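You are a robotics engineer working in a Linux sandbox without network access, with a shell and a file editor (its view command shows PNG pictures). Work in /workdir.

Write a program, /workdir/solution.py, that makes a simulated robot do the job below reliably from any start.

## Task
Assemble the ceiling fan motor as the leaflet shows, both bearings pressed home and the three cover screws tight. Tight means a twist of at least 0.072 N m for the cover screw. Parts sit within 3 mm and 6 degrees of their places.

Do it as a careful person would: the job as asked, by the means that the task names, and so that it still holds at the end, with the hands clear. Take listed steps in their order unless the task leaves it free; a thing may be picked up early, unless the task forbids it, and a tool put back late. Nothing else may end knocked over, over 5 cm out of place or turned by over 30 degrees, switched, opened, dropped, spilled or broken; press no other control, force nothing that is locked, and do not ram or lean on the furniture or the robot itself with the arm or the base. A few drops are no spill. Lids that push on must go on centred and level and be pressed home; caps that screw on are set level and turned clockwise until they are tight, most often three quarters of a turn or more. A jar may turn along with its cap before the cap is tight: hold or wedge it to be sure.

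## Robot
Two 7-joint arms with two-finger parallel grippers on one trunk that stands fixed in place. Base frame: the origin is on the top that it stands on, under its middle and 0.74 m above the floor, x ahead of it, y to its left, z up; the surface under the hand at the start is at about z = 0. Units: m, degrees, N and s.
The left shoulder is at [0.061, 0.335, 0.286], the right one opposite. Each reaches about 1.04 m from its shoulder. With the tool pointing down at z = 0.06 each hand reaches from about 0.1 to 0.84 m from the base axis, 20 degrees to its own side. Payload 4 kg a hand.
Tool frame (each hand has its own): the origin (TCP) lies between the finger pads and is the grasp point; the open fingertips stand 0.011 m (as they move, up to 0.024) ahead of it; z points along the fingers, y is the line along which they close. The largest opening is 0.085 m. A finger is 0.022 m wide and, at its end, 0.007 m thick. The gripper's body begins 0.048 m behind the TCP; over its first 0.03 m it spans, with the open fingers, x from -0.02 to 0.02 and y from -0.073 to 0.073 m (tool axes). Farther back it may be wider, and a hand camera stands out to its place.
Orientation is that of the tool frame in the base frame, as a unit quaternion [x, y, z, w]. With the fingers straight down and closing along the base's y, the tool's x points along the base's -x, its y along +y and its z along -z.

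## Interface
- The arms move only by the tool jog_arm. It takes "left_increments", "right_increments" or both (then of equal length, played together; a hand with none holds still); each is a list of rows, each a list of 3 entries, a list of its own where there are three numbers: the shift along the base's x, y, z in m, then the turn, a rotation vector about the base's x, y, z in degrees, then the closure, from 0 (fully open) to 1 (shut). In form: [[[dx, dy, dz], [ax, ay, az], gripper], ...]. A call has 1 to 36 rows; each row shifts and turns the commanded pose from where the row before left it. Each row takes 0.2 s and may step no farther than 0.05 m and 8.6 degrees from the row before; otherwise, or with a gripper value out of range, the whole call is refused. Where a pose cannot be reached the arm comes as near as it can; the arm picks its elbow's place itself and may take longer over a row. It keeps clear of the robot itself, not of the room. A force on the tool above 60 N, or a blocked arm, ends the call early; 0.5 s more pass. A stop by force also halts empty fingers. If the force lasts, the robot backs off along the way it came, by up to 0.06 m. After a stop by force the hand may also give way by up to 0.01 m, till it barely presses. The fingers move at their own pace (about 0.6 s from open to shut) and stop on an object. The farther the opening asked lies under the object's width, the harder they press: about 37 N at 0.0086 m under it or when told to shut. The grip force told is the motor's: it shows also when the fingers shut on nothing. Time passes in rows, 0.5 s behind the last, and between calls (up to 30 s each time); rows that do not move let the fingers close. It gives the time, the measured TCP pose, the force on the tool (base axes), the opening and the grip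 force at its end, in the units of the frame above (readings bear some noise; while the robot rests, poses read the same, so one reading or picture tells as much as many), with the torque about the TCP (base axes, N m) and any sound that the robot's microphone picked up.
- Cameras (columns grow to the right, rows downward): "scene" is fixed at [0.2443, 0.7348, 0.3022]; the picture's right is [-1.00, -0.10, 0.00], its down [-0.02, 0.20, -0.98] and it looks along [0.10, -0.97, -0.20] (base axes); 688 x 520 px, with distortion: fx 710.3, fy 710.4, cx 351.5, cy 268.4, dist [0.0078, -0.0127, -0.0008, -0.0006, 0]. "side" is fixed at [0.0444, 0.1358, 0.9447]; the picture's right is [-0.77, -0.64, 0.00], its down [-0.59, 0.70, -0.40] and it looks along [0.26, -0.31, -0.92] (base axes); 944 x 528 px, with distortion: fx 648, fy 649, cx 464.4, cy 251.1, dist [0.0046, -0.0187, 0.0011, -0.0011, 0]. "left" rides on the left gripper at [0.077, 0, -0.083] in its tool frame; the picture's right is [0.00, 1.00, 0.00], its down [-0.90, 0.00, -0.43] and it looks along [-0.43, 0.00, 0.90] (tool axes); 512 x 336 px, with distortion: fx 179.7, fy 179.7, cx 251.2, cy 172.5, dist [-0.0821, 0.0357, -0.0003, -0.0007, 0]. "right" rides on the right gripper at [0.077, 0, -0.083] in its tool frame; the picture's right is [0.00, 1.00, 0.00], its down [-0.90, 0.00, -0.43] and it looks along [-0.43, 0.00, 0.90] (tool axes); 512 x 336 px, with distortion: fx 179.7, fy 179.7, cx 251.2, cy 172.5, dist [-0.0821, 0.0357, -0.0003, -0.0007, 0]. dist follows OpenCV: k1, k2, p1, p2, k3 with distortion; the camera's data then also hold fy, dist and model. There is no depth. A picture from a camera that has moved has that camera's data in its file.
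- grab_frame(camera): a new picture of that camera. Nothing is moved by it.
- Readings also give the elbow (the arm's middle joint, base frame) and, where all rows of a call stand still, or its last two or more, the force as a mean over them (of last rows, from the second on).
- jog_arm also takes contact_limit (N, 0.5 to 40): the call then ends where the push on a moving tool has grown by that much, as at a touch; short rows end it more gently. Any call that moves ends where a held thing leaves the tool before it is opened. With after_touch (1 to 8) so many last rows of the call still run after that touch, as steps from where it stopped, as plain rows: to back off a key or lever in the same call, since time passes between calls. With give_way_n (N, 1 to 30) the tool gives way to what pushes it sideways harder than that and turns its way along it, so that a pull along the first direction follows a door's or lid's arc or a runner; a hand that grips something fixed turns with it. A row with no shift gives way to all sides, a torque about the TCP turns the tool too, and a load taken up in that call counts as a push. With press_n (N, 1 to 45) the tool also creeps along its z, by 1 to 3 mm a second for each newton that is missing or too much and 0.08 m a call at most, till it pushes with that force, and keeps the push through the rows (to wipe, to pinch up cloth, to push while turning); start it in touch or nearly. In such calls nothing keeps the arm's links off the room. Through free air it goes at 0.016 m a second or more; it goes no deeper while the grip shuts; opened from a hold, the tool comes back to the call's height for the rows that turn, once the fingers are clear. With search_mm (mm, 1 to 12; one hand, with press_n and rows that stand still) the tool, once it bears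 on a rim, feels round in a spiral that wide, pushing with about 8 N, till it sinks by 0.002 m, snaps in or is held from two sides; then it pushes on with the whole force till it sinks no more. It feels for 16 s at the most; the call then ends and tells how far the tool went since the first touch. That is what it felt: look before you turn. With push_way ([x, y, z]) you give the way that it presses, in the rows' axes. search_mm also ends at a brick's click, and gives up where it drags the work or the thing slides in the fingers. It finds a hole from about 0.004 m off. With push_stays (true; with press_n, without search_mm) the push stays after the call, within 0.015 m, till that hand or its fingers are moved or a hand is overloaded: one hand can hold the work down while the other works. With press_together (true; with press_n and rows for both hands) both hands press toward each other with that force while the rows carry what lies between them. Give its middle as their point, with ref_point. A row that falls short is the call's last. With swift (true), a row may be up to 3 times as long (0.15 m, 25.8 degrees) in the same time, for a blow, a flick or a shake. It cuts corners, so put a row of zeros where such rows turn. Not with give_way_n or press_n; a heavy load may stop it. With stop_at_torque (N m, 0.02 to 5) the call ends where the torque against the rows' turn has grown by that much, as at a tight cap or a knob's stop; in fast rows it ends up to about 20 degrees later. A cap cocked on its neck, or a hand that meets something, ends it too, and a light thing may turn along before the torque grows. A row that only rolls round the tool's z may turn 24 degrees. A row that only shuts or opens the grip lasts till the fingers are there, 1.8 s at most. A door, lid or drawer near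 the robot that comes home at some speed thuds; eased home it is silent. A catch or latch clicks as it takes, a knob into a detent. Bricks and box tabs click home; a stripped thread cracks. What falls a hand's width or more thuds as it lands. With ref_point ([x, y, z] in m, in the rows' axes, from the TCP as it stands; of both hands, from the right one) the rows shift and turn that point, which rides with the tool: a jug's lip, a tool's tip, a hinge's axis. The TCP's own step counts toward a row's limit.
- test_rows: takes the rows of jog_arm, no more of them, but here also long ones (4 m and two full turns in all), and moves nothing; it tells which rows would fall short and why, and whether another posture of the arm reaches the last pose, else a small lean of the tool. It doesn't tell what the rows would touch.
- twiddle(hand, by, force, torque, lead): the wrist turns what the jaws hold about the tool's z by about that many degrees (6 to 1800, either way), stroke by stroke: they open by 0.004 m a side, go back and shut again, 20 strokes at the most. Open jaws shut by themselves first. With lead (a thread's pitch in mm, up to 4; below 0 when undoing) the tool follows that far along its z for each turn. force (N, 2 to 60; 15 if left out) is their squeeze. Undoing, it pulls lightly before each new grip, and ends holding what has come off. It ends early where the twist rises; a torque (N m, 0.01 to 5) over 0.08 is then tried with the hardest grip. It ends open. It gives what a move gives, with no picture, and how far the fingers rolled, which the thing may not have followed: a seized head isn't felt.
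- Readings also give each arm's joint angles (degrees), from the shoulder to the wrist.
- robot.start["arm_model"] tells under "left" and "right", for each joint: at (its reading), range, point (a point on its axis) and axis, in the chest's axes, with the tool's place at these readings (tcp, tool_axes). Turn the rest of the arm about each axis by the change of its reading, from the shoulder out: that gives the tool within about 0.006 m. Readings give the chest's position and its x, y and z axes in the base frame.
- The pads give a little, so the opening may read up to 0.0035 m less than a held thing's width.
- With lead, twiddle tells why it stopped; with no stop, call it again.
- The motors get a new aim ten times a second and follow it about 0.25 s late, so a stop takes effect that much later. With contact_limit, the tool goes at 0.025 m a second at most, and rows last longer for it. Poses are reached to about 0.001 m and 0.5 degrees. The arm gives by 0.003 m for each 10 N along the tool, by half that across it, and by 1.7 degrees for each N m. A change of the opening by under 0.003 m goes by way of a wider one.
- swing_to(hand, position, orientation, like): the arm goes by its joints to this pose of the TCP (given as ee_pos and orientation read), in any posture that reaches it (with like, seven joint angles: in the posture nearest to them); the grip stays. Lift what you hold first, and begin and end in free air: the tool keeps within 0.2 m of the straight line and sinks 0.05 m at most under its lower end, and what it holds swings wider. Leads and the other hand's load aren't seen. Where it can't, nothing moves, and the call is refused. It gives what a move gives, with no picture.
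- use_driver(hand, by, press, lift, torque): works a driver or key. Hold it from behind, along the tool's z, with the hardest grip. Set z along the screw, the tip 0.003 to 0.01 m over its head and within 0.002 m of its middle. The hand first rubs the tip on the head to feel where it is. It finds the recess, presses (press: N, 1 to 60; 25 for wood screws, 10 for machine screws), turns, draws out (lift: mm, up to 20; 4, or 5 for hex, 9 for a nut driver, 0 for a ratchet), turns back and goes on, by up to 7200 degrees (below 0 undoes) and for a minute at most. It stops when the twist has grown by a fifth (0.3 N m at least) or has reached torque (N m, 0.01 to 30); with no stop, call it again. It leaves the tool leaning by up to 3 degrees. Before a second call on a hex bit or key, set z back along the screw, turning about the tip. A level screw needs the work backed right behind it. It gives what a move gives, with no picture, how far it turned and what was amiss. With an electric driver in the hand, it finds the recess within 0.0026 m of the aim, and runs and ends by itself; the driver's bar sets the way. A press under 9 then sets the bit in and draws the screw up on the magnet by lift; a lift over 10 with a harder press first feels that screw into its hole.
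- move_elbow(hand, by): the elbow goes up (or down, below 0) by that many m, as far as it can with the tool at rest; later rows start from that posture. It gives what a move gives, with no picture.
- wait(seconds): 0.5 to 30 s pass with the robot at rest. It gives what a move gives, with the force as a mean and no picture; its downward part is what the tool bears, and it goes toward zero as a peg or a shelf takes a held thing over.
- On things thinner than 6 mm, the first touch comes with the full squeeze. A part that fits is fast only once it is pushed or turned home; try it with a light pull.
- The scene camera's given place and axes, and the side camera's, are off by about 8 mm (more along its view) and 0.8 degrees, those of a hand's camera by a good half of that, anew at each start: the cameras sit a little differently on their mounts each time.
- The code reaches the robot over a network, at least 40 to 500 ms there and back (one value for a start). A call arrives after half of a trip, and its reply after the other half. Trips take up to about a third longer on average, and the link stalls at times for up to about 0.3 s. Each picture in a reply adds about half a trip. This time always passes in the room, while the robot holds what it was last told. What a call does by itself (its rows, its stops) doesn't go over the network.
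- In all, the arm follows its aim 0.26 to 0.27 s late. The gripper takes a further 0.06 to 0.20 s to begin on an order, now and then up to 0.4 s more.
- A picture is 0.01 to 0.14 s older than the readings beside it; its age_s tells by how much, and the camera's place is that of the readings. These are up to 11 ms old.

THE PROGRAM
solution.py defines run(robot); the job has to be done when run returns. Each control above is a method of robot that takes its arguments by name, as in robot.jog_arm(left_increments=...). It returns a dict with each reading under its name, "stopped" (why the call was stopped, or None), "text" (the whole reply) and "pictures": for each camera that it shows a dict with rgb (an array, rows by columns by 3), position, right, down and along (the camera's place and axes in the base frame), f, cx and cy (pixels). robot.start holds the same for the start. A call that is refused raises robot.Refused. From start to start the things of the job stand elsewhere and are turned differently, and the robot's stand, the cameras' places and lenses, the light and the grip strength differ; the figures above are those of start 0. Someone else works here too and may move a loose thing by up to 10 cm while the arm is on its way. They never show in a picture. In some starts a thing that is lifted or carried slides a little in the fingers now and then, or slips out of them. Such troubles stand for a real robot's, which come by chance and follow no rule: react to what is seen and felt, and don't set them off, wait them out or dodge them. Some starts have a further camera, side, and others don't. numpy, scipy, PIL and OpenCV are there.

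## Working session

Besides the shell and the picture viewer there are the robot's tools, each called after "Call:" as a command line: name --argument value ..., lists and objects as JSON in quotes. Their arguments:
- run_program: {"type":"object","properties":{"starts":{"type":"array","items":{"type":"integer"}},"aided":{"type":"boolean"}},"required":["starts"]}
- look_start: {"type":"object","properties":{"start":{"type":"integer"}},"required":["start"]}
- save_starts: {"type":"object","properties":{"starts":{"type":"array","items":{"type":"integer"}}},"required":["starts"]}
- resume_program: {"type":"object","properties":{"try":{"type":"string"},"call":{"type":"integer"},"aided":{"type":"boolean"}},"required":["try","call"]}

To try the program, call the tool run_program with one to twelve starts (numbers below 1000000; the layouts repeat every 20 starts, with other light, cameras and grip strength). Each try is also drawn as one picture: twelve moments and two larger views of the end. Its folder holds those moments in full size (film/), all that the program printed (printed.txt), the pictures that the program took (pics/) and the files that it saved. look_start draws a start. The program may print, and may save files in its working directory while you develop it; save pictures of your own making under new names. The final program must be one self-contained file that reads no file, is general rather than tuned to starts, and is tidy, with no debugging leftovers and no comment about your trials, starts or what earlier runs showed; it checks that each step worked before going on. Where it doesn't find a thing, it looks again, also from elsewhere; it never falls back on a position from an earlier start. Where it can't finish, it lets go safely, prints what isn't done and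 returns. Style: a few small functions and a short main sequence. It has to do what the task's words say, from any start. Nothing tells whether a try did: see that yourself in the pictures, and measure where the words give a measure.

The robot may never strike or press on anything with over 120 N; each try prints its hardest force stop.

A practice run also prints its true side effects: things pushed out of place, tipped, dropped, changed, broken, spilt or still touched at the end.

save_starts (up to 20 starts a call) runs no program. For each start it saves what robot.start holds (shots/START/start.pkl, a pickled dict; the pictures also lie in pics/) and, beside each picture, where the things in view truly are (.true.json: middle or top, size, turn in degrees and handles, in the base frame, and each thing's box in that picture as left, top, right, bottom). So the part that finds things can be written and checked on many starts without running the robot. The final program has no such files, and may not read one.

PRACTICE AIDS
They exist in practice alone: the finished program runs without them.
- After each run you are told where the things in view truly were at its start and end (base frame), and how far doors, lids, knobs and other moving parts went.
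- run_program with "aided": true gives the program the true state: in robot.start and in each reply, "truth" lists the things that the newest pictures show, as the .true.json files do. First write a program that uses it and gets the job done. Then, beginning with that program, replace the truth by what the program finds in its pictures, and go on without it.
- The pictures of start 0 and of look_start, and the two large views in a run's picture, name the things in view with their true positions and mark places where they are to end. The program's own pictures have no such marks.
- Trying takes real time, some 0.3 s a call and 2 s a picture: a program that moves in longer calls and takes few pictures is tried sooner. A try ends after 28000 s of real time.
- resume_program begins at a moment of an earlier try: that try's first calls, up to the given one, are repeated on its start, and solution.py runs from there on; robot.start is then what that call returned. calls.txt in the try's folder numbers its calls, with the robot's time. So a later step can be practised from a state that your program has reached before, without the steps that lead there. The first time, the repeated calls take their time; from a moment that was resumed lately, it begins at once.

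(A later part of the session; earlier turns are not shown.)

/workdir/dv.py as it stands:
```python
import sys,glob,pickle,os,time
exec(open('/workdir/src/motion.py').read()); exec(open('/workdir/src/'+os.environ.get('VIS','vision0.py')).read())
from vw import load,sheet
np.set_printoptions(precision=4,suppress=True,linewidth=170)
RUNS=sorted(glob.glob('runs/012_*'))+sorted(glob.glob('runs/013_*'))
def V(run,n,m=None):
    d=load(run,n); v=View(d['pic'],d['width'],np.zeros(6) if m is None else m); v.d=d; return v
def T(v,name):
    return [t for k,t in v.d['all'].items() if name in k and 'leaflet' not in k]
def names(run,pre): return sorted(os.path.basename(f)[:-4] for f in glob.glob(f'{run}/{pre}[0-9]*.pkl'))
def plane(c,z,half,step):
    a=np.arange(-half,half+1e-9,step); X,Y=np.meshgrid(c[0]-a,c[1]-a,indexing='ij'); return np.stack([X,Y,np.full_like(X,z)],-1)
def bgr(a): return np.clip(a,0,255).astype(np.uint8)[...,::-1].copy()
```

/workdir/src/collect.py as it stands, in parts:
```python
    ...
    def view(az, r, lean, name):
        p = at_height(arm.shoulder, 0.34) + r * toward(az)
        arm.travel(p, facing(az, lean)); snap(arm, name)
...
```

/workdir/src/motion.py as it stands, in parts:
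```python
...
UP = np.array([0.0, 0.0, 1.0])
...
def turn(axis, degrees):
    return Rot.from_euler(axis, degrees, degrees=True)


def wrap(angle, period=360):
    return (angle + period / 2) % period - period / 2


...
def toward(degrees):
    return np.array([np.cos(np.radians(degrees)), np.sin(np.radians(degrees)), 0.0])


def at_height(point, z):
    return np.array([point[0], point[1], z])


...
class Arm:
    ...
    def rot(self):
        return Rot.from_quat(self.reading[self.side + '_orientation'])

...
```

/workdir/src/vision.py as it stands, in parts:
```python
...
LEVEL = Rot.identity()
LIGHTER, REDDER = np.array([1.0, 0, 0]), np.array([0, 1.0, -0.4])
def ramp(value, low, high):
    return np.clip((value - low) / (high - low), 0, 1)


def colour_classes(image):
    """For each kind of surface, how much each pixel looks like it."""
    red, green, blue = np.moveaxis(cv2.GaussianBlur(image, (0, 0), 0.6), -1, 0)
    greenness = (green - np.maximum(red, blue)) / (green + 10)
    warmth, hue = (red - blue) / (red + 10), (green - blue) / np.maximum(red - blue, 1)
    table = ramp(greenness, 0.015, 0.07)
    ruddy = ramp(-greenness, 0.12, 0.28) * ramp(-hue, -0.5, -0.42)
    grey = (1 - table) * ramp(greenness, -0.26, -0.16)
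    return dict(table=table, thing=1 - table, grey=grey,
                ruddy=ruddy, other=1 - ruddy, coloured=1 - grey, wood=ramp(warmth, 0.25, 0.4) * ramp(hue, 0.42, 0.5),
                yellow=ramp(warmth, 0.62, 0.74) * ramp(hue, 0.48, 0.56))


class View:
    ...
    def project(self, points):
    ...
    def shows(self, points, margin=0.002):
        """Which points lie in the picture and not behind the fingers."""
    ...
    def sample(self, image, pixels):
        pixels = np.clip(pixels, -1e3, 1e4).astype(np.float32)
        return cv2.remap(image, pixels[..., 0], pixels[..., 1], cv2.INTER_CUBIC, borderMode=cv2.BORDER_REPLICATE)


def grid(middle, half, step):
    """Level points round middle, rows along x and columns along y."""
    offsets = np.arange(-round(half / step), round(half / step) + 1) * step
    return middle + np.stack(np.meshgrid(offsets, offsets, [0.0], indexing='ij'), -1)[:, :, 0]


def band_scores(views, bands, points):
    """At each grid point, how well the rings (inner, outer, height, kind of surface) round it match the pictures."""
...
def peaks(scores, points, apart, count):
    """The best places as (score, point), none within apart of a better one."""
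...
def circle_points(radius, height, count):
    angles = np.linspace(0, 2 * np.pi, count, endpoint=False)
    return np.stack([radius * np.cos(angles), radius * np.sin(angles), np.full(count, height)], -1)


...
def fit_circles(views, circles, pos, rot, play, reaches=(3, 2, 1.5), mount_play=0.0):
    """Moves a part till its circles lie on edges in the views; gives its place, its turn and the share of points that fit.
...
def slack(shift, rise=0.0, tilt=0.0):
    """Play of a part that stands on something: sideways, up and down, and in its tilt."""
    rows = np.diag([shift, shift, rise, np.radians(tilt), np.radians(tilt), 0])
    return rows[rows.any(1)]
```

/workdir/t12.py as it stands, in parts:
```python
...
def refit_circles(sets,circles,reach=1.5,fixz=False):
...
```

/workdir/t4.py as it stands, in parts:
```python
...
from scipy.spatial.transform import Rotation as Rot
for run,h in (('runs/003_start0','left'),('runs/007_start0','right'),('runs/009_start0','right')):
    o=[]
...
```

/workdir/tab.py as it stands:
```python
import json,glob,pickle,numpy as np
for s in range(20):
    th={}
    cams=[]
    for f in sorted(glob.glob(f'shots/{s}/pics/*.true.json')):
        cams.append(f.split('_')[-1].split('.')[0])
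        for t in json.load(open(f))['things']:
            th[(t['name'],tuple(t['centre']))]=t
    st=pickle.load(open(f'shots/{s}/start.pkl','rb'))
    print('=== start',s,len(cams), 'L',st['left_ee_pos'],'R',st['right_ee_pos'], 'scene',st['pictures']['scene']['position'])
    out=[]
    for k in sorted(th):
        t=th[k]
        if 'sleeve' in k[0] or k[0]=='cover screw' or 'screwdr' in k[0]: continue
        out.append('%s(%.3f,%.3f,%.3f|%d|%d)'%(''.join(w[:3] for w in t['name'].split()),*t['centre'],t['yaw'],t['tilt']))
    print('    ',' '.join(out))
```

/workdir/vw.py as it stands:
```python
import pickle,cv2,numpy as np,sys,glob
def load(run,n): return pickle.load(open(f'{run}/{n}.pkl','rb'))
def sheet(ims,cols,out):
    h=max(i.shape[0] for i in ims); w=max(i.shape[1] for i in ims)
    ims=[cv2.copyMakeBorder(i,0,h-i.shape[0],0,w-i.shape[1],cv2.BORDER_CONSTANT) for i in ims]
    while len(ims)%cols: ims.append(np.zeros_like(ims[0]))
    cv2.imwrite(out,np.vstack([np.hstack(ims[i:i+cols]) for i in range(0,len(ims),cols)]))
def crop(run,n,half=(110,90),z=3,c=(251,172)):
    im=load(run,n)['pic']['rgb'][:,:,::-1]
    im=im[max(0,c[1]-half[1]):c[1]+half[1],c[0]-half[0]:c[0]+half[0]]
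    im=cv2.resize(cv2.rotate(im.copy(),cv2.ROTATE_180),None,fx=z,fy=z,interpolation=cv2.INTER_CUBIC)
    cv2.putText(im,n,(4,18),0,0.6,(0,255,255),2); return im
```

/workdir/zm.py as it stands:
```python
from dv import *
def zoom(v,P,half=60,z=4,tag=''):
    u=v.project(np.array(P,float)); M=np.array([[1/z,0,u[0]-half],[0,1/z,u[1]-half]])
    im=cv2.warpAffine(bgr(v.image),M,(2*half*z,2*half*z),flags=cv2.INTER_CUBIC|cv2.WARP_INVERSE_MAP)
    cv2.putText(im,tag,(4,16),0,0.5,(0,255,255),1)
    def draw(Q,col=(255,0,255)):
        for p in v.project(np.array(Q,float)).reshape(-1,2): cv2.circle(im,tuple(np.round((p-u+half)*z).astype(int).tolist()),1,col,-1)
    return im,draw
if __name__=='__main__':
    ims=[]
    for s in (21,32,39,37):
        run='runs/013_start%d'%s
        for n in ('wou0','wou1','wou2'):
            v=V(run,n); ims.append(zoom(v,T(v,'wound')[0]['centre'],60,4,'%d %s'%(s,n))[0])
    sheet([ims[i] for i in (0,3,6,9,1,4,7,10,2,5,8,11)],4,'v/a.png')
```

```bash
cd /workdir && python tab.py | cut -c1-420 | grep -v "^===" | sed 's/ceifanmotlea/LEAF/; s/larredbea/red/; s/lowmotcov/LOW/; s/smablabea/blk/; s/uppmotcov/UPP/; s/gredussea/seal/; s/rotrin/ring/; s/wousta/STA/' | head -20
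```

```text
     LEAF(0.637,-0.080,0.133|-90|0) seal(0.231,-0.133,0.005|180|0) red(0.187,0.086,0.006|75|0) LOW(0.360,-0.080,0.018|-90|0) ring(0.251,-0.306,0.009|102|0) shibea(0.440,0.400,0.005|-90|0) blk(0.201,0.006,0.005|68|0) stablo(0.430,-0.264,0.008|-81|0) UPP(0.415,0.145,0.021|-70|0) STA(0.430,-0.264,0.061|-81|0)
     LEAF(0.637,-0.080,0.133|-90|0) seal(0.465,-0.225,0.005|-128|0) red(0.204,-0.091,0.006|-160|0) LOW(0.360,-0.080,0.018|-90|0) ring(0.204,-0.280,0.009|20|0) blk(0.240,0.102,0.005|-173|0) stablo(0.448,-0.332,0.008|-109|0) UPP(0.419,0.141,0.021|-74|0) STA(0.448,-0.332,0.061|-109|0)
     seal(0.151,-0.381,0.005|120|0) red(0.208,-0.230,0.006|-36|0) LOW(0.360,-0.380,0.018|-90|0) ring(0.187,-0.592,0.009|164|0) shibea(0.440,0.100,0.005|-90|0) blk(0.288,-0.184,0.005|179|0) UPP(0.423,-0.142,0.021|-79|0) STA(0.459,-0.609,0.056|-86|19)
     LEAF(0.708,-0.094,0.133|-45|0) seal(0.591,-0.449,0.005|-77|0) red(0.439,-0.487,0.006|-173|0) LOW(0.523,-0.297,0.018|-45|0) ring(0.570,-0.620,0.009|57|0) shibea(0.240,0.099,0.005|-45|0) blk(0.345,-0.430,0.005|101|0) UPP(0.375,-0.161,0.021|57|0) STA(0.703,-0.347,0.056|-118|19)
     LEAF(0.633,-0.068,0.133|-90|0) seal(0.102,-0.246,0.005|139|0) red(0.229,-0.145,0.006|-35|0) LOW(0.360,-0.080,0.018|-90|0) ring(0.263,-0.294,0.009|-158|0) blk(0.159,0.043,0.005|-87|0) stablo(0.450,-0.290,0.008|-90|0) UPP(0.369,0.144,0.021|-82|0) STA(0.472,-0.374,0.056|-107|19)
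     LEAF(0.637,-0.080,0.133|-90|0) seal(0.435,-0.210,0.005|-154|0) red(0.212,-0.011,0.006|86|0) LOW(0.360,-0.080,0.018|-90|0) ring(0.218,-0.261,0.009|-85|0) blk(0.125,-0.057,0.005|20|0) stablo(0.454,-0.292,0.008|-94|0) UPP(0.287,0.138,0.021|106|0) STA(0.445,-0.372,0.056|68|19)
     LEAF(0.715,-0.098,0.133|-44|0) seal(0.375,-0.490,0.005|-91|0) red(0.276,-0.241,0.006|-8|0) LOW(0.523,-0.297,0.018|-45|0) ring(0.518,-0.592,0.009|-89|0) shibea(0.240,0.099,0.005|-45|0) blk(0.212,-0.141,0.005|47|0) UPP(0.409,-0.138,0.021|-137|0) STA(0.765,-0.431,0.056|93|19)
     LEAF(0.637,-0.380,0.133|-90|0) seal(0.178,-0.370,0.005|-19|0) red(0.181,-0.124,0.006|11|0) LOW(0.360,-0.380,0.018|-90|0) ring(0.172,-0.599,0.009|-20|0) blk(0.191,-0.255,0.005|157|0) stablo(0.437,-0.606,0.008|-104|0) UPP(0.363,-0.123,0.021|-84|0) STA(0.437,-0.606,0.061|-104|0)
     LEAF(0.637,-0.380,0.133|-90|0) seal(0.133,-0.398,0.005|57|0) red(0.174,-0.312,0.006|140|0) LOW(0.360,-0.380,0.018|-90|0) ring(0.163,-0.570,0.009|28|0) blk(0.251,-0.238,0.005|-26|0) stablo(0.471,-0.532,0.008|-107|0) UPP(0.411,-0.178,0.021|81|0) STA(0.415,-0.609,0.056|65|19)
     LEAF(0.717,-0.100,0.133|-43|0) seal(0.495,-0.445,0.005|-78|0) red(0.221,-0.361,0.006|129|0) LOW(0.523,-0.297,0.018|-45|0) ring(0.589,-0.619,0.009|-111|0) shibea(0.240,0.099,0.005|-45|0) blk(0.311,-0.338,0.005|167|0) stablo(0.736,-0.399,0.008|-35|0) UPP(0.385,-0.112,0.021|-34|0) STA(0.736,-0.399,0.061|-35|0)
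     LEAF(0.638,-0.077,0.133|-90|0) seal(0.149,-0.131,0.005|115|0) red(0.262,0.046,0.006|60|0) LOW(0.360,-0.080,0.018|-90|0) ring(0.269,-0.289,0.009|-93|0) blk(0.245,0.244,0.005|-71|0) stablo(0.450,-0.290,0.008|-90|0) UPP(0.431,0.129,0.021|85|0) STA(0.444,-0.370,0.056|-137|19)
     LEAF(0.637,-0.080,0.133|-90|0) seal(0.113,-0.046,0.005|50|0) red(0.222,0.155,0.006|47|0) LOW(0.360,-0.080,0.018|-90|0) ring(0.292,-0.305,0.009|112|0) blk(0.226,-0.124,0.005|115|0) stablo(0.456,-0.262,0.008|-92|0) UPP(0.412,0.154,0.021|-76|0) STA(0.456,-0.262,0.061|-92|0)
     LEAF(0.637,-0.080,0.133|-90|0) seal(0.139,-0.133,0.005|1|0) red(0.121,0.116,0.006|130|0) LOW(0.360,-0.080,0.018|-90|0) ring(0.236,-0.296,0.009|-176|0) blk(0.187,0.049,0.005|10|0) stablo(0.470,-0.272,0.008|-116|0) UPP(0.367,0.162,0.021|-178|0) STA(0.412,-0.309,0.056|176|19)
     LEAF(0.637,-0.080,0.133|-90|0) seal(0.210,-0.078,0.005|-77|0) red(0.175,-0.015,0.006|17|0) LOW(0.360,-0.080,0.018|-90|0) ring(0.223,-0.257,0.009|-6|0) blk(0.239,0.032,0.005|-122|0) stablo(0.461,-0.290,0.008|-69|0) UPP(0.408,0.172,0.021|-76|0) STA(0.374,-0.277,0.056|-25|19)
     LEAF(0.719,-0.101,0.133|-45|0) seal(0.554,-0.433,0.005|126|0) red(0.201,-0.241,0.006|157|0) LOW(0.523,-0.297,0.018|-45|0) ring(0.508,-0.631,0.009|58|0) shibea(0.240,0.099,0.005|-45|0) blk(0.391,-0.402,0.005|-70|0) UPP(0.393,-0.111,0.021|-33|0) STA(0.813,-0.442,0.056|110|19)
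     LEAF(0.638,-0.086,0.133|-92|0) seal(0.236,-0.144,0.005|-82|0) red(0.256,0.087,0.006|-117|0) LOW(0.360,-0.080,0.018|-90|0) ring(0.235,-0.284,0.009|-172|0) blk(0.160,-0.044,0.005|-39|0) stablo(0.467,-0.320,0.008|-92|0) UPP(0.424,0.140,0.021|80|0) STA(0.443,-0.253,0.056|64|19)
     LEAF(0.638,-0.092,0.133|-91|0) seal(0.217,0.024,0.005|15|0) red(0.243,0.078,0.006|-85|0) LOW(0.360,-0.080,0.018|-90|0) ring(0.265,-0.278,0.009|110|0) blk(0.194,-0.109,0.005|56|0) stablo(0.474,-0.308,0.008|-101|0) UPP(0.400,0.162,0.021|-75|0) STA(0.444,-0.237,0.056|82|19)
     seal(0.407,-0.397,0.005|32|0) red(0.309,-0.370,0.006|-138|0) LOW(0.523,-0.297,0.018|-45|0) ring(0.456,-0.559,0.009|-146|0) shibea(0.240,0.099,0.005|-45|0) blk(0.291,-0.273,0.005|-140|0) UPP(0.374,-0.116,0.021|-48|0) STA(0.717,-0.463,0.058|25|0)
     LEAF(0.637,-0.130,0.133|-90|0) seal(0.498,-0.235,0.005|-34|0) red(0.202,0.173,0.006|-172|0) LOW(0.360,-0.130,0.018|-90|0) ring(0.284,-0.361,0.009|135|0) blk(0.434,-0.255,0.005|-79|0) stablo(0.459,-0.361,0.008|-65|0) UPP(0.407,0.113,0.021|100|0) STA(0.459,-0.361,0.061|-65|0)
     LEAF(0.637,-0.073,0.133|-89|0) seal(0.294,0.043,0.005|-101|0) red(0.210,0.115,0.006|38|0) LOW(0.360,-0.080,0.018|-90|0) ring(0.186,-0.220,0.009|-89|0) blk(0.237,-0.116,0.005|12|0) stablo(0.475,-0.291,0.008|-89|0) UPP(0.424,0.181,0.021|-90|0) STA(0.427,-0.358,0.056|-18|19)
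```

```bash
cd /workdir && cat t9.py | head -30; cat > h1.py <<'EOF'
import os; os.environ['VIS']='vision.py'
from zm import *
M=pickle.load(open('M.pkl','rb'))
L,Rd=LIGHTER,REDDER
LOW=[(.0831,.0356,None),(.0657,.0342,None),(.0569,.027,None),(.0463,.005,None)]
UPP=[(.0846,.0038,-Rd),(.0421,.0223,L),(.0466,.0215,-L),(.0083,.0416,L)]
def rect(v,c,ang,z,half=0.014,step=0.0002,rot=LEVEL):
    a=np.arange(-half,half+1e-9,step); U,W=np.meshgrid(a,-a)
    P=c+rot.apply(((0.0745+W)[...,None]*toward(ang)+U[...,None]*toward(ang-90)+UP*z).reshape(-1,3)).reshape(*U.shape,3)
    im=v.sample(v.image,v.project(P)); im[~v.shows(P)]*=0.3
    im=bgr(im); n=len(a)//2; cv2.circle(im,(n,n),1,(255,0,255),-1); return im
if __name__=='__main__':
    ims=[]
    for run in [RUNS[i] for i in (0,3,6,9,12)]:
        for n,nm,circ,z in (('cal2','lower',LOW,0.036),('cal3','lower',LOW,0.036),('upp0','upper',UPP,0.0045)):
            v=V(run,n,M[run]); t=T(v,nm)[0]; c,r,q=fit_circles([v],circ,at_height(t['centre'],0),LEVEL,slack(0.003),(4,3,2,1.5))
            ims+=[rect(v,c,t['yaw']-90+k*120,z) for k in range(3)]
    sheet(ims,9,'v/a.png')
EOF
python h1.py
```

```text
from t6 import *
from zm import zoom
LOW=[(0.0831,0.0356,None),(0.0657,0.0342,None),(0.0569,0.027,None),(0.0463,0.005,None)]
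M=pickle.load(open('M.pkl','rb'))
if __name__=='__main__':
  for run in RUNS[3:]:
    m=M[run]; vs=[V(run,n,m) for n in names(run,'cal')]; C=at_height(T(vs[-1],'lower')[0]['centre'],0)
    p,r,q=fit_circles(vs,LOW,C,LEVEL,slack(0.003))
    print(run[-2:],[(n,np.round((fit_circles([V(run,n,m)],LOW,p,LEVEL,slack(0.003))[0]-p)[:2]*1000,1).tolist()) for n in('cal1','calb1','cal4','calb4')])
  ims=[]
  for k,n in (('black','bla1'),('red bear','red1'),('seal','sea1')):
    for run in RUNS:
        v=V(run,n,M[run]); ims.append(zoom(v,T(v,k)[0]['centre'],25,4,run[-2:])[0])
  sheet(ims,8+0,'v/a.png')
```

View /workdir/v/a.png

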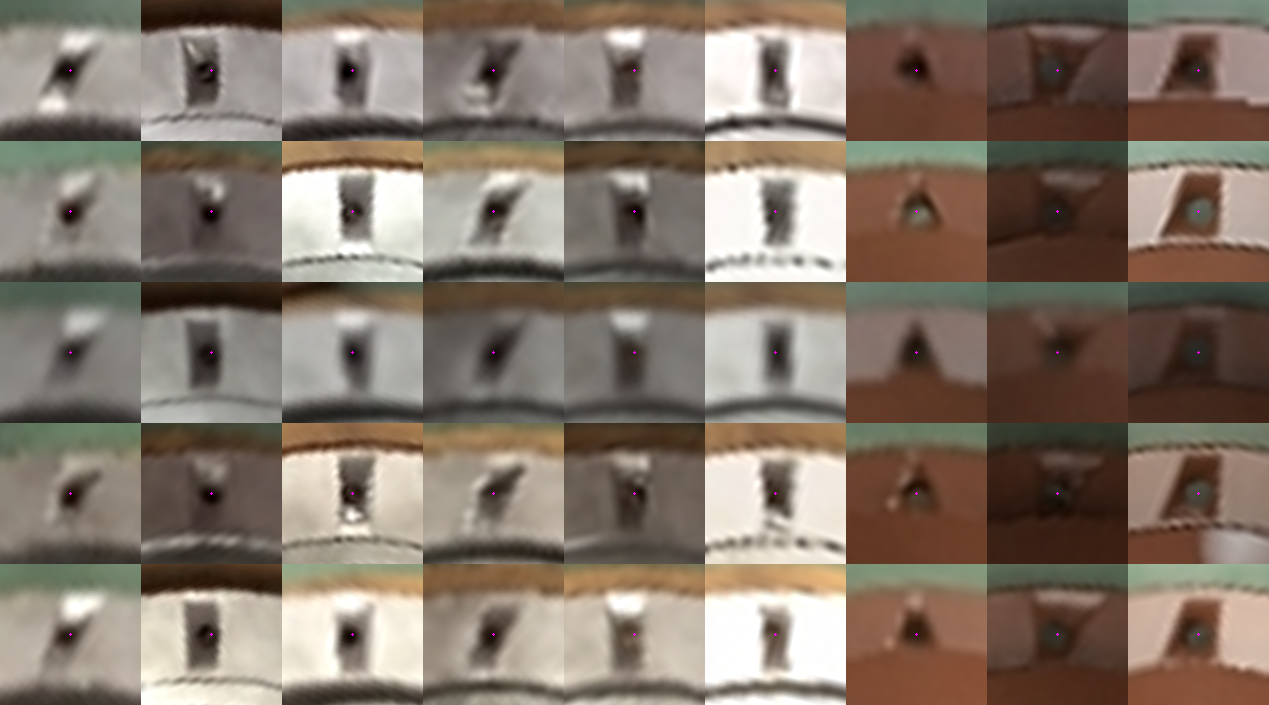

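```bash
cd /workdir && cat > h2.py <<'EOF'
from h1 import *
from scipy.ndimage import gaussian_filter1d as gf
HOLE_CIRCLE=0.0745
def hole_profile(view,pos,rot,height,tone,s1=1.0,s2=3.0,rad=0.001):
    pts=np.stack([pos+rot.apply(circle_points(HOLE_CIRCLE+d,height,3600)) for d in(-rad,0,rad)])
    val=np.log(np.maximum(view.sample(view.tones,view.project(pts))@tone,0).mean(0)+10)
    seen=gf(1.0*view.shows(pts[1]),40,mode='wrap')>0.98
    return seen*(gf(val,s2*10,mode='wrap')-gf(val,s1*10,mode='wrap')),seen
def hole_angle(views,pos,rot,height,tone,**k):
    prof=[hole_profile(v,pos,rot,height,tone,**k) for v in views]
    tot=sum(p for p,s in prof).reshape(3,-1); n=sum(1.0*s for p,s in prof).reshape(3,-1)
    each=tot/np.maximum(n,1)
    best=np.sqrt(np.maximum(each,0)).sum(0).argmax()
    idx=(best+np.arange(-20,21)+1200*np.arange(3)[:,None])%3600
    w=each.reshape(-1)[idx]; ok=(n.reshape(-1)[idx].min(1)>0)
    return (best+np.mean(w.argmax(1)[ok]-20))/10, w.max(1), (w.argmax(1)-20)/10
if __name__=='__main__':
  for s1,s2 in((0.7,2),(1,3),(1.3,4)):
    E=[];S=[]
    for run in RUNS:
        e=[]
        for n in ('cal0','cal1','cal2','cal3','cal4','cal5'):
            v=V(run,n,M[run]); t=T(v,'lower')[0]; c,r,q=fit_circles([v],LOW,at_height(t['centre'],0),LEVEL,slack(0.003),(4,3,2,1.5))
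            a,w,d=hole_angle([v],c,LEVEL,0.036,L,s1=s1,s2=s2); e.append(wrap(a-t['yaw']+90,120)); S.append(np.sort(w))
        E.append(e)
    E=np.array(E); print('lower',s1,'mean per run',E.mean(1).round(2),'\n  sd',(E-E.mean(1,keepdims=True)).std(0).round(2),(E-E.mean(1,keepdims=True)).mean(0).round(2),'strength',np.min(S,0).round(2),np.median(S,0).round(2))
    for tone in (L,Rd,Rd+0.3*L):
      E=[];S=[]
      for run in RUNS:
        e=[]
        for n in ('upp0','upp1'):
            v=V(run,n,M[run]); t=T(v,'upper')[0]; c,r,q=fit_circles([v],UPP,at_height(t['centre'],0),LEVEL,slack(0.003),(4,3,2,1.5))
            a,w,d=hole_angle([v],c,LEVEL,0.0045,tone,s1=s1,s2=s2); e.append(wrap(a-t['yaw']+90,120)); S.append(np.sort(w))
        E.append(e)
      E=np.array(E); print('  upper',tone,'\n   ',E[:,0].round(1),'\n   ',E[:,1].round(1),'strength',np.min(S,0).round(2),np.median(S,0).round(2))
EOF
python h2.py
```

```text
lower 0.7 mean per run [ 0.72 -0.16 -1.02 -0.03 -0.34 -0.33  0.06  1.59 -0.16 -0.1   0.23 -0.05  0.71 -0.08 -0.13] 
  sd [0.18 0.11 0.14 0.08 0.16 0.21] [-0.05  0.02 -0.02 -0.02  0.06  0.01] strength [0.   0.15 0.28] [0.27 0.41 0.52]
  upper [1. 0. 0.] 
    [-1.  -1.7 -0.3 -2.2 -1.   0.2 -0.9  0.6 -0.3  2.2 -1.2  2.2  1.6  1.1  0.8] 
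    [-0.1 -0.9 -0.7 -1.4 -0.1 -0.9 -0.8  2.1 -0.4 -1.4  1.   1.9 -1.4  1.  -1.3] strength [0.04 0.08 0.12] [0.11 0.16 0.24]
  upper [ 0.   1.  -0.4] 
    [ 0.6 -0.1 -1.  -0.  -0.5 -0.9  0.   1.4 -0.3 -0.1  0.7  0.5  0.3  0.4  0. ] 
    [ 0.7 -0.  -1.1  0.  -0.5 -0.4  0.1  1.5 -0.3 -0.1  0.7  0.5  0.1  0.4  0. ] strength [0.06 0.14 0.33] [0.14 0.26 0.44]
  upper [ 0.3  1.  -0.4] 
    [ 0.4  0.  -0.9  0.1 -0.5 -0.7  0.   1.3 -0.3 -0.   0.4  0.1  0.3  0.5  0. ] 
    [ 0.6  0.  -1.  -0.1 -0.6 -0.4  0.1  1.5 -0.4 -0.4  0.6  0.6  0.   0.6  0. ] strength [0.08 0.13 0.18] [0.13 0.22 0.26]
lower 1 mean per run [ 0.69 -0.14 -1.04 -0.08 -0.36 -0.36  0.03  1.59 -0.16 -0.06  0.13 -0.05  0.59 -0.11 -0.14] 
  sd [0.12 0.08 0.09 0.05 0.07 0.16] [-0.02  0.01 -0.04 -0.03  0.05  0.03] strength [0.   0.18 0.34] [0.35 0.51 0.61]
  upper [1. 0. 0.] 
    [-0.1 -0.5 -0.8  1.2 -0.6  0.2  0.2  0.8 -0.2  2.  -1.   1.4  0.4  0.6  0.6] 
    [ 0.1 -0.5 -0.8 -1.1 -0.1  0.1  0.2  1.9 -0.3 -1.4  0.9  1.3 -0.5  0.7 -0.5] strength [0.05 0.09 0.17] [0.13 0.21 0.33]
  upper [ 0.   1.  -0.4] 
    [ 0.6 -0.1 -1.  -0.  -0.5 -0.8  0.   1.4 -0.3 -0.   0.7  0.4  0.3  0.4  0. ] 
    [ 0.7 -0.  -1.  -0.  -0.5 -0.4  0.   1.4 -0.4 -0.1  0.7  0.4  0.2  0.4 -0. ] strength [0.08 0.18 0.36] [0.18 0.34 0.53]
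  upper [ 0.3  1.  -0.4] 
    [ 0.5 -0.1 -0.9  0.  -0.5 -0.6  0.   1.4 -0.3 -0.   0.5  0.4  0.3  0.5  0. ] 
    [ 0.6 -0.  -1.  -0.  -0.5 -0.5  0.1  1.5 -0.4 -0.2  0.8  0.4  0.1  0.5  0. ] strength [0.11 0.19 0.25] [0.19 0.3  0.36]
lower 1.3 mean per run [ 0.68 -0.15 -1.08 -0.09 -0.33 -0.38  0.01  1.58 -0.18 -0.06  0.11 -0.03  0.54 -0.13 -0.14] 
  sd [0.1  0.07 0.1  0.05 0.06 0.12] [ 0.01 -0.   -0.05 -0.03  0.04  0.04] strength [0.   0.19 0.36] [0.37 0.52 0.62]
  upper [1. 0. 0.] 
    [ 0.1 -0.3 -1.   0.9 -0.6 -0.   0.4  0.8 -0.3  1.7  0.   1.   0.1  0.5  0.5] 
    [ 0.3 -0.5 -0.9  0.  -0.2  0.   0.3  1.7 -0.3 -0.4  1.   1.2 -0.2  0.7 -0.3] strength [0.05 0.12 0.22] [0.16 0.24 0.35]
  upper [ 0.   1.  -0.4] 
    [ 0.6 -0.1 -0.9 -0.  -0.5 -0.8  0.1  1.4 -0.3 -0.   0.7  0.3  0.3  0.4 -0.1] 
    [ 0.7  0.  -1.  -0.  -0.5 -0.5  0.   1.4 -0.4 -0.   0.7  0.4  0.1  0.3 -0. ] strength [0.09 0.2  0.35] [0.19 0.35 0.53]
  upper [ 0.3  1.  -0.4] 
    [ 0.6 -0.1 -0.9 -0.  -0.5 -0.6  0.   1.4 -0.3  0.   0.6  0.4  0.3  0.4  0. ] 
    [ 0.7 -0.  -1.  -0.  -0.5 -0.5  0.1  1.4 -0.4 -0.1  0.7  0.4  0.1  0.4  0. ] strength [0.12 0.21 0.28] [0.21 0.32 0.41]
```

```bash
cd /workdir && cat > s1.py <<'EOF'
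from h1 import *
ims=[]
for run in [RUNS[i] for i in (0,3,5,6,9,12)]:
    for n in ('scr0','scr1','scr2'):
        try: v=V(run,n,M[run])
        except Exception as e: ims.append(np.zeros((10,10,3),np.uint8)); continue
        t=T(v,'lower')[0]; kit=t['yaw']+90; C=at_height(t['centre'],0.049)
        im,draw=zoom(v,C+0.145*toward(kit)+0.0*toward(kit+90),52,3,run[-2:]+n)
        ims.append(im)
sheet([ims[3*j+i] for i in range(3) for j in range(6) if j<5],5,'v/a.png')
EOF
python s1.py
```

```text
(no output)
```

View /workdir/v/a.png

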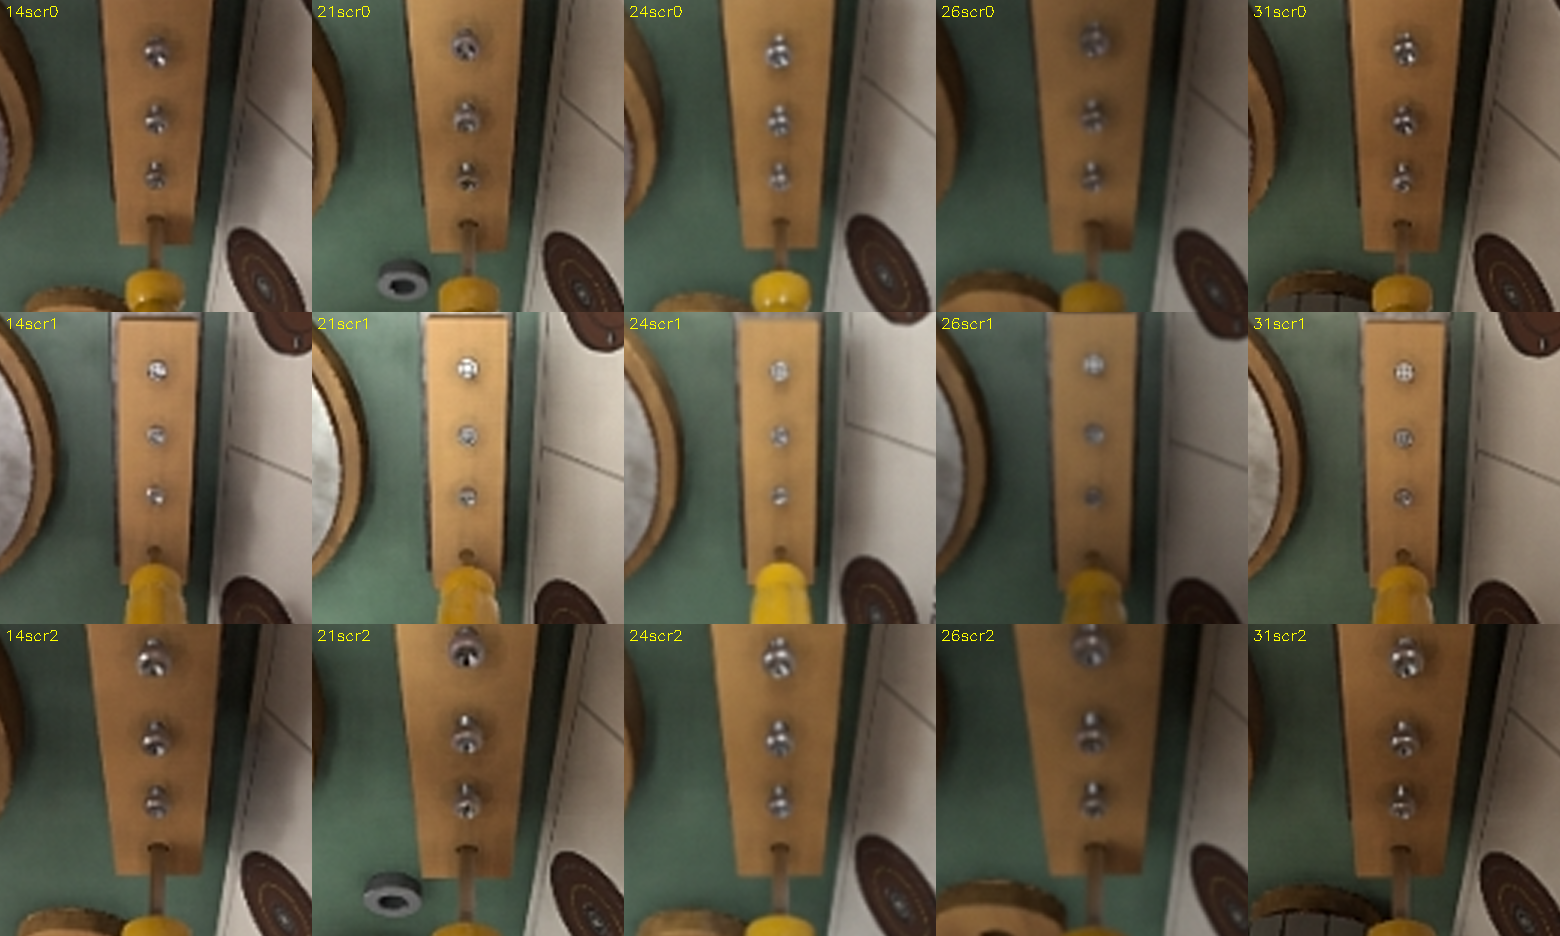

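```bash
cd /workdir && cat > s2.py <<'EOF'
from h1 import *
SB=[(0,0.0035,0.047,'grey'),(0.0062,0.009,0.044,'wood')]
YEL=np.array([0,1,1.])
for n in ('scr0','scr1','scr2'):
  for circ in ([(0.0043,0.047,YEL)],):
    E=[];Q=[];S=[];F=[];sets=[]
    for run in RUNS:
        try: v=V(run,n,M[run])
        except Exception as e: continue
        t=T(v,'lower')[0]; kit=round((t['yaw']+90)/45)*45; C=at_height(t['centre'],0)
        P=grid(C+0.145*toward(kit)+0.015*toward(kit+90),0.07,0.0005)
        pk=peaks(band_scores([v],SB,P),P,0.012,4); S.append(pk[2][0]); F.append(pk[3][0])
        tr=np.array([s['centre'] for s in T(v,'cover screw')])
        for s,p in pk[:3]:
            p2,r,q=fit_circles([v],circ,p,LEVEL,slack(0.001),(2,1.5,1.5)); Q.append(q); sets.append(([v],p2,LEVEL))
            c=tr[np.linalg.norm((tr-p)[:,:2],axis=1).argmin()]
            E.append(np.r_[turn('z',-kit).apply(p-c)[:2],turn('z',-kit).apply(p2-c)[:2]]*1000)
    print(n,len(E),'mean',np.mean(E,0).round(2),'sd',np.std(E,0).round(2),'q',np.min(Q).round(2),'score',np.min(S).round(2),'false',np.max(F).round(2))
    from t12 import refit_circles
    refit_circles(sets,circ,fixz=True)
COP=[(0.024,0.043,0.04,'ruddy'),(0,0.016,0.04,'other'),(0.052,0.064,0.036,'other')]
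COP2=COP+[(0.075,0.09,0,'table')]
DR=[(0,0.009,z,'yellow') for z in (0.095,0.125,0.152)]
for run in RUNS:
    vs=[V(run,n,M[run]) for n in names(run,'sv')]; last=V(run,'wou0'); out=run[-2:]
    C=at_height(T(last,'lower')[0]['centre'],0)
    P=grid(C,0.5,0.003)
    for b,nm in ((COP,'wound'),(COP2,'wound'),(DR,'screwdr')):
        pk=peaks(band_scores(vs,b,P),P,0.07,2); c=np.array(T(vs[-1],nm)[0]['centre'])
        out+=' | '+' '.join('%.2f(%d)'%(s,1000*np.linalg.norm((p-c)[:2])) for s,p in pk)
    print(out)
EOF
python s2.py
```

```text
scr0 45 mean [-0.33  2.78 -0.38  2.68] sd [12.15 11.47 12.26 11.63] q 0.0 score 0.35 false 0.65
      r 0.0043 z 0.0470 n/view 24  strength 0.87 mad 0.19
scr1 45 mean [-4.89 -1.97 -4.93 -1.81] sd [17.52  8.09 17.53  8.25] q 0.0 score 0.39 false 0.74
      r 0.0041 z 0.0470 n/view 30  strength 0.98 mad 0.11
scr2 45 mean [0.55 2.32 0.46 2.14] sd [17.51 10.52 17.56 10.63] q 0.0 score 0.36 false 0.68
      r 0.0044 z 0.0470 n/view 20  strength 0.82 mad 0.25
14 | 0.51(975) 0.35(848) | 0.27(971) 0.19(67) | 0.76(3) 0.00(671)
t5 | 0.42(10) 0.31(419) | 0.29(10) 0.16(539) | 0.49(3) 0.00(455)
t8 | 0.48(8) 0.29(366) | 0.40(8) 0.17(533) | 0.54(5) 0.00(491)
21 | 0.78(1) 0.30(372) | 0.74(1) 0.14(447) | 0.58(3) 0.00(67)
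22 | 0.45(7) 0.29(183) | 0.35(7) 0.15(532) | 0.31(3) 0.00(789)
24 | 0.55(6) 0.29(418) | 0.37(6) 0.15(508) | 0.62(3) 0.00(789)
26 | 0.59(11) 0.51(929) | 0.47(11) 0.29(923) | 0.67(6) 0.00(400)
29 | 0.85(3) 0.46(887) | 0.84(3) 0.27(878) | 0.32(10) 0.00(420)
30 | 0.32(8) 0.28(410) | 0.21(8) 0.17(83) | 0.73(3) 0.00(789)
31 | 0.55(3) 0.30(302) | 0.50(3) 0.15(402) | 0.71(3) 0.00(67)
32 | 0.61(10) 0.29(371) | 0.50(10) 0.15(441) | 0.57(6) 0.00(64)
33 | 0.57(10) 0.35(539) | 0.46(10) 0.21(461) | 0.62(7) 0.00(67)
37 | 0.85(2) 0.49(914) | 0.75(2) 0.27(906) | 0.74(7) 0.00(387)
38 | 0.76(2) 0.32(347) | 0.72(2) 0.15(447) | 0.32(2) 0.00(458)
39 | 0.63(9) 0.35(620) | 0.45(11) 0.25(546) | 0.37(3) 0.00(789)
```

```bash
cd /workdir && cat > s3.py <<'EOF'
from h1 import *
YEL=np.array([0,1,1.])
for SB in ([(0,0.0035,0.047,'grey'),(0.0062,0.009,0.044,'wood')],[(0,0.003,0.047,'grey'),(0.0065,0.009,0.044,'coloured'),(0.0065,0.009,0.044,'coloured'),(0.009,0.012,0.041,'coloured')],):
 for n in ('scr0','scr1','scr2'):
    circ=[(0.0042,0.047,YEL)]
    E=[];Q=[];S=[];F=[]
    for run in RUNS:
        v=V(run,n,M[run])
        t=T(v,'lower')[0]; kit=round((t['yaw']+90)/45)*45; C=at_height(t['centre'],0)
        P=grid(C+0.145*toward(kit)+0.015*toward(kit+90),0.07,0.0005)
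        pk=peaks(band_scores([v],SB,P),P,0.012,6); 
        tr=np.array([s['centre'] for s in T(v,'cover screw')])
        for s,p in pk:
            c=tr[np.linalg.norm((tr-p)[:,:2],axis=1).argmin()]
            if np.linalg.norm((c-p)[:2])>0.005: F.append((round(float(s),2),*(1000*turn('z',-kit).apply(p-C)[:2]).round().tolist())); continue
            p2,r,q=fit_circles([v],circ,p,LEVEL,slack(0.001),(2,1.5,1.5)); Q.append(q); S.append(s)
            E.append(np.r_[turn('z',-kit).apply(p-c)[:2],turn('z',-kit).apply(p2-c)[:2]]*1000)
    print(n,len(E),'mean',np.mean(E,0).round(2),'sd',np.std(E,0).round(2),'q',np.min(Q).round(2),'score',np.sort(S)[:3].round(2),'false',sorted(F)[-3:])
EOF
python s3.py
```

```text
scr0 40 mean [-0.09 -0.18 -0.04 -0.45] sd [0.65 0.65 0.65 0.66] q 0.23 score [0.35 0.35 0.45] false [(0.64, 75.0, 46.0), (0.65, 75.0, 46.0), (0.68, 172.0, 38.0)]
scr1 42 mean [ 0.12 -0.23  0.09 -0.02] sd [0.74 0.49 0.61 0.44] q 0.69 score [0.39 0.56 0.68] false [(0.73, 75.0, 40.0), (0.73, 76.0, -30.0), (0.74, 75.0, -30.0)]
scr2 36 mean [-0.19 -0.18 -0.27 -0.55] sd [0.77 1.16 0.71 1.09] q 0.14 score [0.34 0.37 0.48] false [(0.68, 169.0, 51.0), (0.77, 169.0, 26.0), (0.79, 170.0, 39.0)]
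scr0 41 mean [-0.05 -0.43 -0.05 -0.56] sd [0.69 0.68 0.64 0.61] q 0.36 score [0.6  0.66 0.68] false [(0.6, 75.0, 47.0), (0.61, 75.0, 45.0), (0.62, 75.0, 43.0)]
scr1 41 mean [ 0.07 -0.31  0.1  -0.04] sd [0.77 0.56 0.64 0.48] q 0.7 score [0.48 0.49 0.51] false [(0.61, 166.0, -63.0), (0.65, 129.0, -68.0), (0.66, 129.0, -68.0)]
scr2 41 mean [-0.05 -1.19 -0.22 -1.04] sd [0.79 1.21 0.71 0.84] q 0.25 score [0.48 0.5  0.52] false [(0.66, 144.0, -8.0), (0.67, 75.0, 45.0), (0.67, 75.0, 45.0)]
```

```bash
cd /workdir && python - <<'EOF'
s=open('src/vision.py').read()
s=s.replace("""    return dict(table=table, thing=1 - table, grey=grey,
                ruddy=ruddy, other=1 - ruddy, coloured=1 - grey, wood=ramp(warmth, 0.25, 0.4) * ramp(hue, 0.42, 0.5),
                yellow=ramp(warmth, 0.62, 0.74) * ramp(hue, 0.48, 0.56))""","""    warm = ramp(warmth, 0.28, 0.44)
    return dict(table=table, thing=1 - table, grey=grey, coloured=1 - grey, ruddy=ruddy, other=1 - ruddy,
                warm=warm, steel=(1 - warm) * (1 - table), wood=ramp(warmth, 0.25, 0.4) * ramp(hue, 0.42, 0.5),
                yellow=ramp(warmth, 0.62, 0.74) * ramp(hue, 0.48, 0.56))""")
open('src/vision.py','w').write(s)
EOF
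sed -i "s/^for SB in .*/for SB in ([(0,0.0035,0.047,'steel'),(0.0062,0.009,0.044,'warm')],[(0,0.003,0.047,'steel'),(0.0058,0.0075,0.044,'warm'),(0.0075,0.011,0.041,'warm')],[(0,0.004,0.047,'steel'),(0.0058,0.0075,0.044,'warm'),(0.0058,0.0075,0.044,'warm'),(0.0075,0.011,0.041,'warm')]):/" s3.py; python s3.py
```

```text
scr0 44 mean [-0.03 -0.33 -0.07 -0.56] sd [0.69 0.81 0.69 0.74] q 0.23 score [0.52 0.63 0.66] false [(0.8, 75.0, 44.0), (0.8, 75.0, 45.0), (0.8, 75.0, 48.0)]
scr1 44 mean [ 0.09 -0.29  0.05 -0.05] sd [0.68 0.51 0.62 0.46] q 0.7 score [0.64 0.76 0.77] false [(0.73, 75.0, 38.0), (0.74, 75.0, 40.0), (0.75, 75.0, 34.0)]
scr2 43 mean [-0.16 -0.49 -0.24 -0.68] sd [0.7  1.45 0.71 1.35] q 0.11 score [0.67 0.74 0.76] false [(0.82, 75.0, 48.0), (0.82, 75.0, 51.0), (0.83, 75.0, 44.0)]
scr0 41 mean [ 0.01 -1.25 -0.08 -0.68] sd [0.67 1.03 0.66 0.68] q 0.38 score [0.55 0.62 0.67] false [(0.72, 75.0, 44.0), (0.73, 75.0, 48.0), (0.74, 75.0, 46.0)]
scr1 45 mean [ 0.11 -0.57  0.07 -0.05] sd [0.69 0.67 0.62 0.48] q 0.67 score [0.41 0.54 0.63] false [(0.61, 75.0, 36.0), (0.61, 75.0, 40.0), (0.61, 75.0, 41.0)]
scr2 38 mean [-0.11 -0.96 -0.23 -0.47] sd [0.69 1.84 0.74 1.62] q 0.13 score [0.6  0.66 0.66] false [(0.76, 75.0, 50.0), (0.76, 75.0, 52.0), (0.77, 75.0, 49.0)]
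scr0 45 mean [-0.11 -0.28 -0.11 -0.1 ] sd [0.7  1.69 0.69 1.41] q 0.19 score [0.4  0.44 0.45] false [(0.53, 75.0, 46.0), (0.54, 75.0, 45.0), (0.54, 75.0, 48.0)]
scr1 45 mean [ 0.11 -0.48  0.07 -0.04] sd [0.69 0.59 0.63 0.48] q 0.67 score [0.26 0.34 0.43] false [(0.4, 75.0, 40.0), (0.41, 75.0, 35.0), (0.41, 75.0, 39.0)]
scr2 39 mean [-0.2  -0.25 -0.24 -0.22] sd [0.69 1.85 0.74 1.56] q 0.13 score [0.46 0.46 0.46] false [(0.59, 75.0, 45.0), (0.59, 75.0, 46.0), (0.59, 75.0, 48.0)]
```

```bash
cd /workdir && cat > s4.py <<'EOF'
from vw import *
ims=[]
for k in range(3):
    for j in (1,2,3,4,6):
        d=load('runs/009_start0','sc%d_%d'%(k,j)); im=d['pic']['rgb'][:,:,::-1]
        im=cv2.resize(im[165:240,218:288],None,fx=4.4,fy=4.4,interpolation=cv2.INTER_CUBIC); cv2.putText(im,'sc%d_%d'%(k,j),(4,16),0,0.5,(0,255,255),1); ims.append(im)
sheet(ims,5,'v/a.png')
EOF
python s4.py; grep -n "touch\|^\[" runs/009_start0/printed.txt | cut -c1-200
```

```text
8:touch 219.5 [0.2841, -0.0797, 0.0726] [ -0.2 -14.7   0. ] F [-1.6, -0.2, 0.0] T [-0.02, 0.01, 0.01] w 0.0085 36.3 stopped in row 10 (right hand): the force on the tool change []
9:[ 0.28574914 -0.0797      0.0509905 ]
20:touch 252.7 [0.3987, -0.0134, 0.0727] [ -15.5   -9.  -119.2] F [0.0, 1.1, -0.4] T [-0.01, -0.02, 0.01] w 0.0085 36.8 stopped in row 10 (right hand): the force on the tool change []
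21:[ 0.39787543 -0.0148282   0.0510905 ]
32:touch 286.5 [0.3982, -0.1451, 0.0729] [ 16.1  -9.  119. ] F [0.7, -0.2, -0.1] T [0.0, -0.01, -0.01] w 0.0091 37.0 stopped in row 9 (right hand): the force on the tool changed []
33:[ 0.39737543 -0.1436718   0.0512905 ]
```

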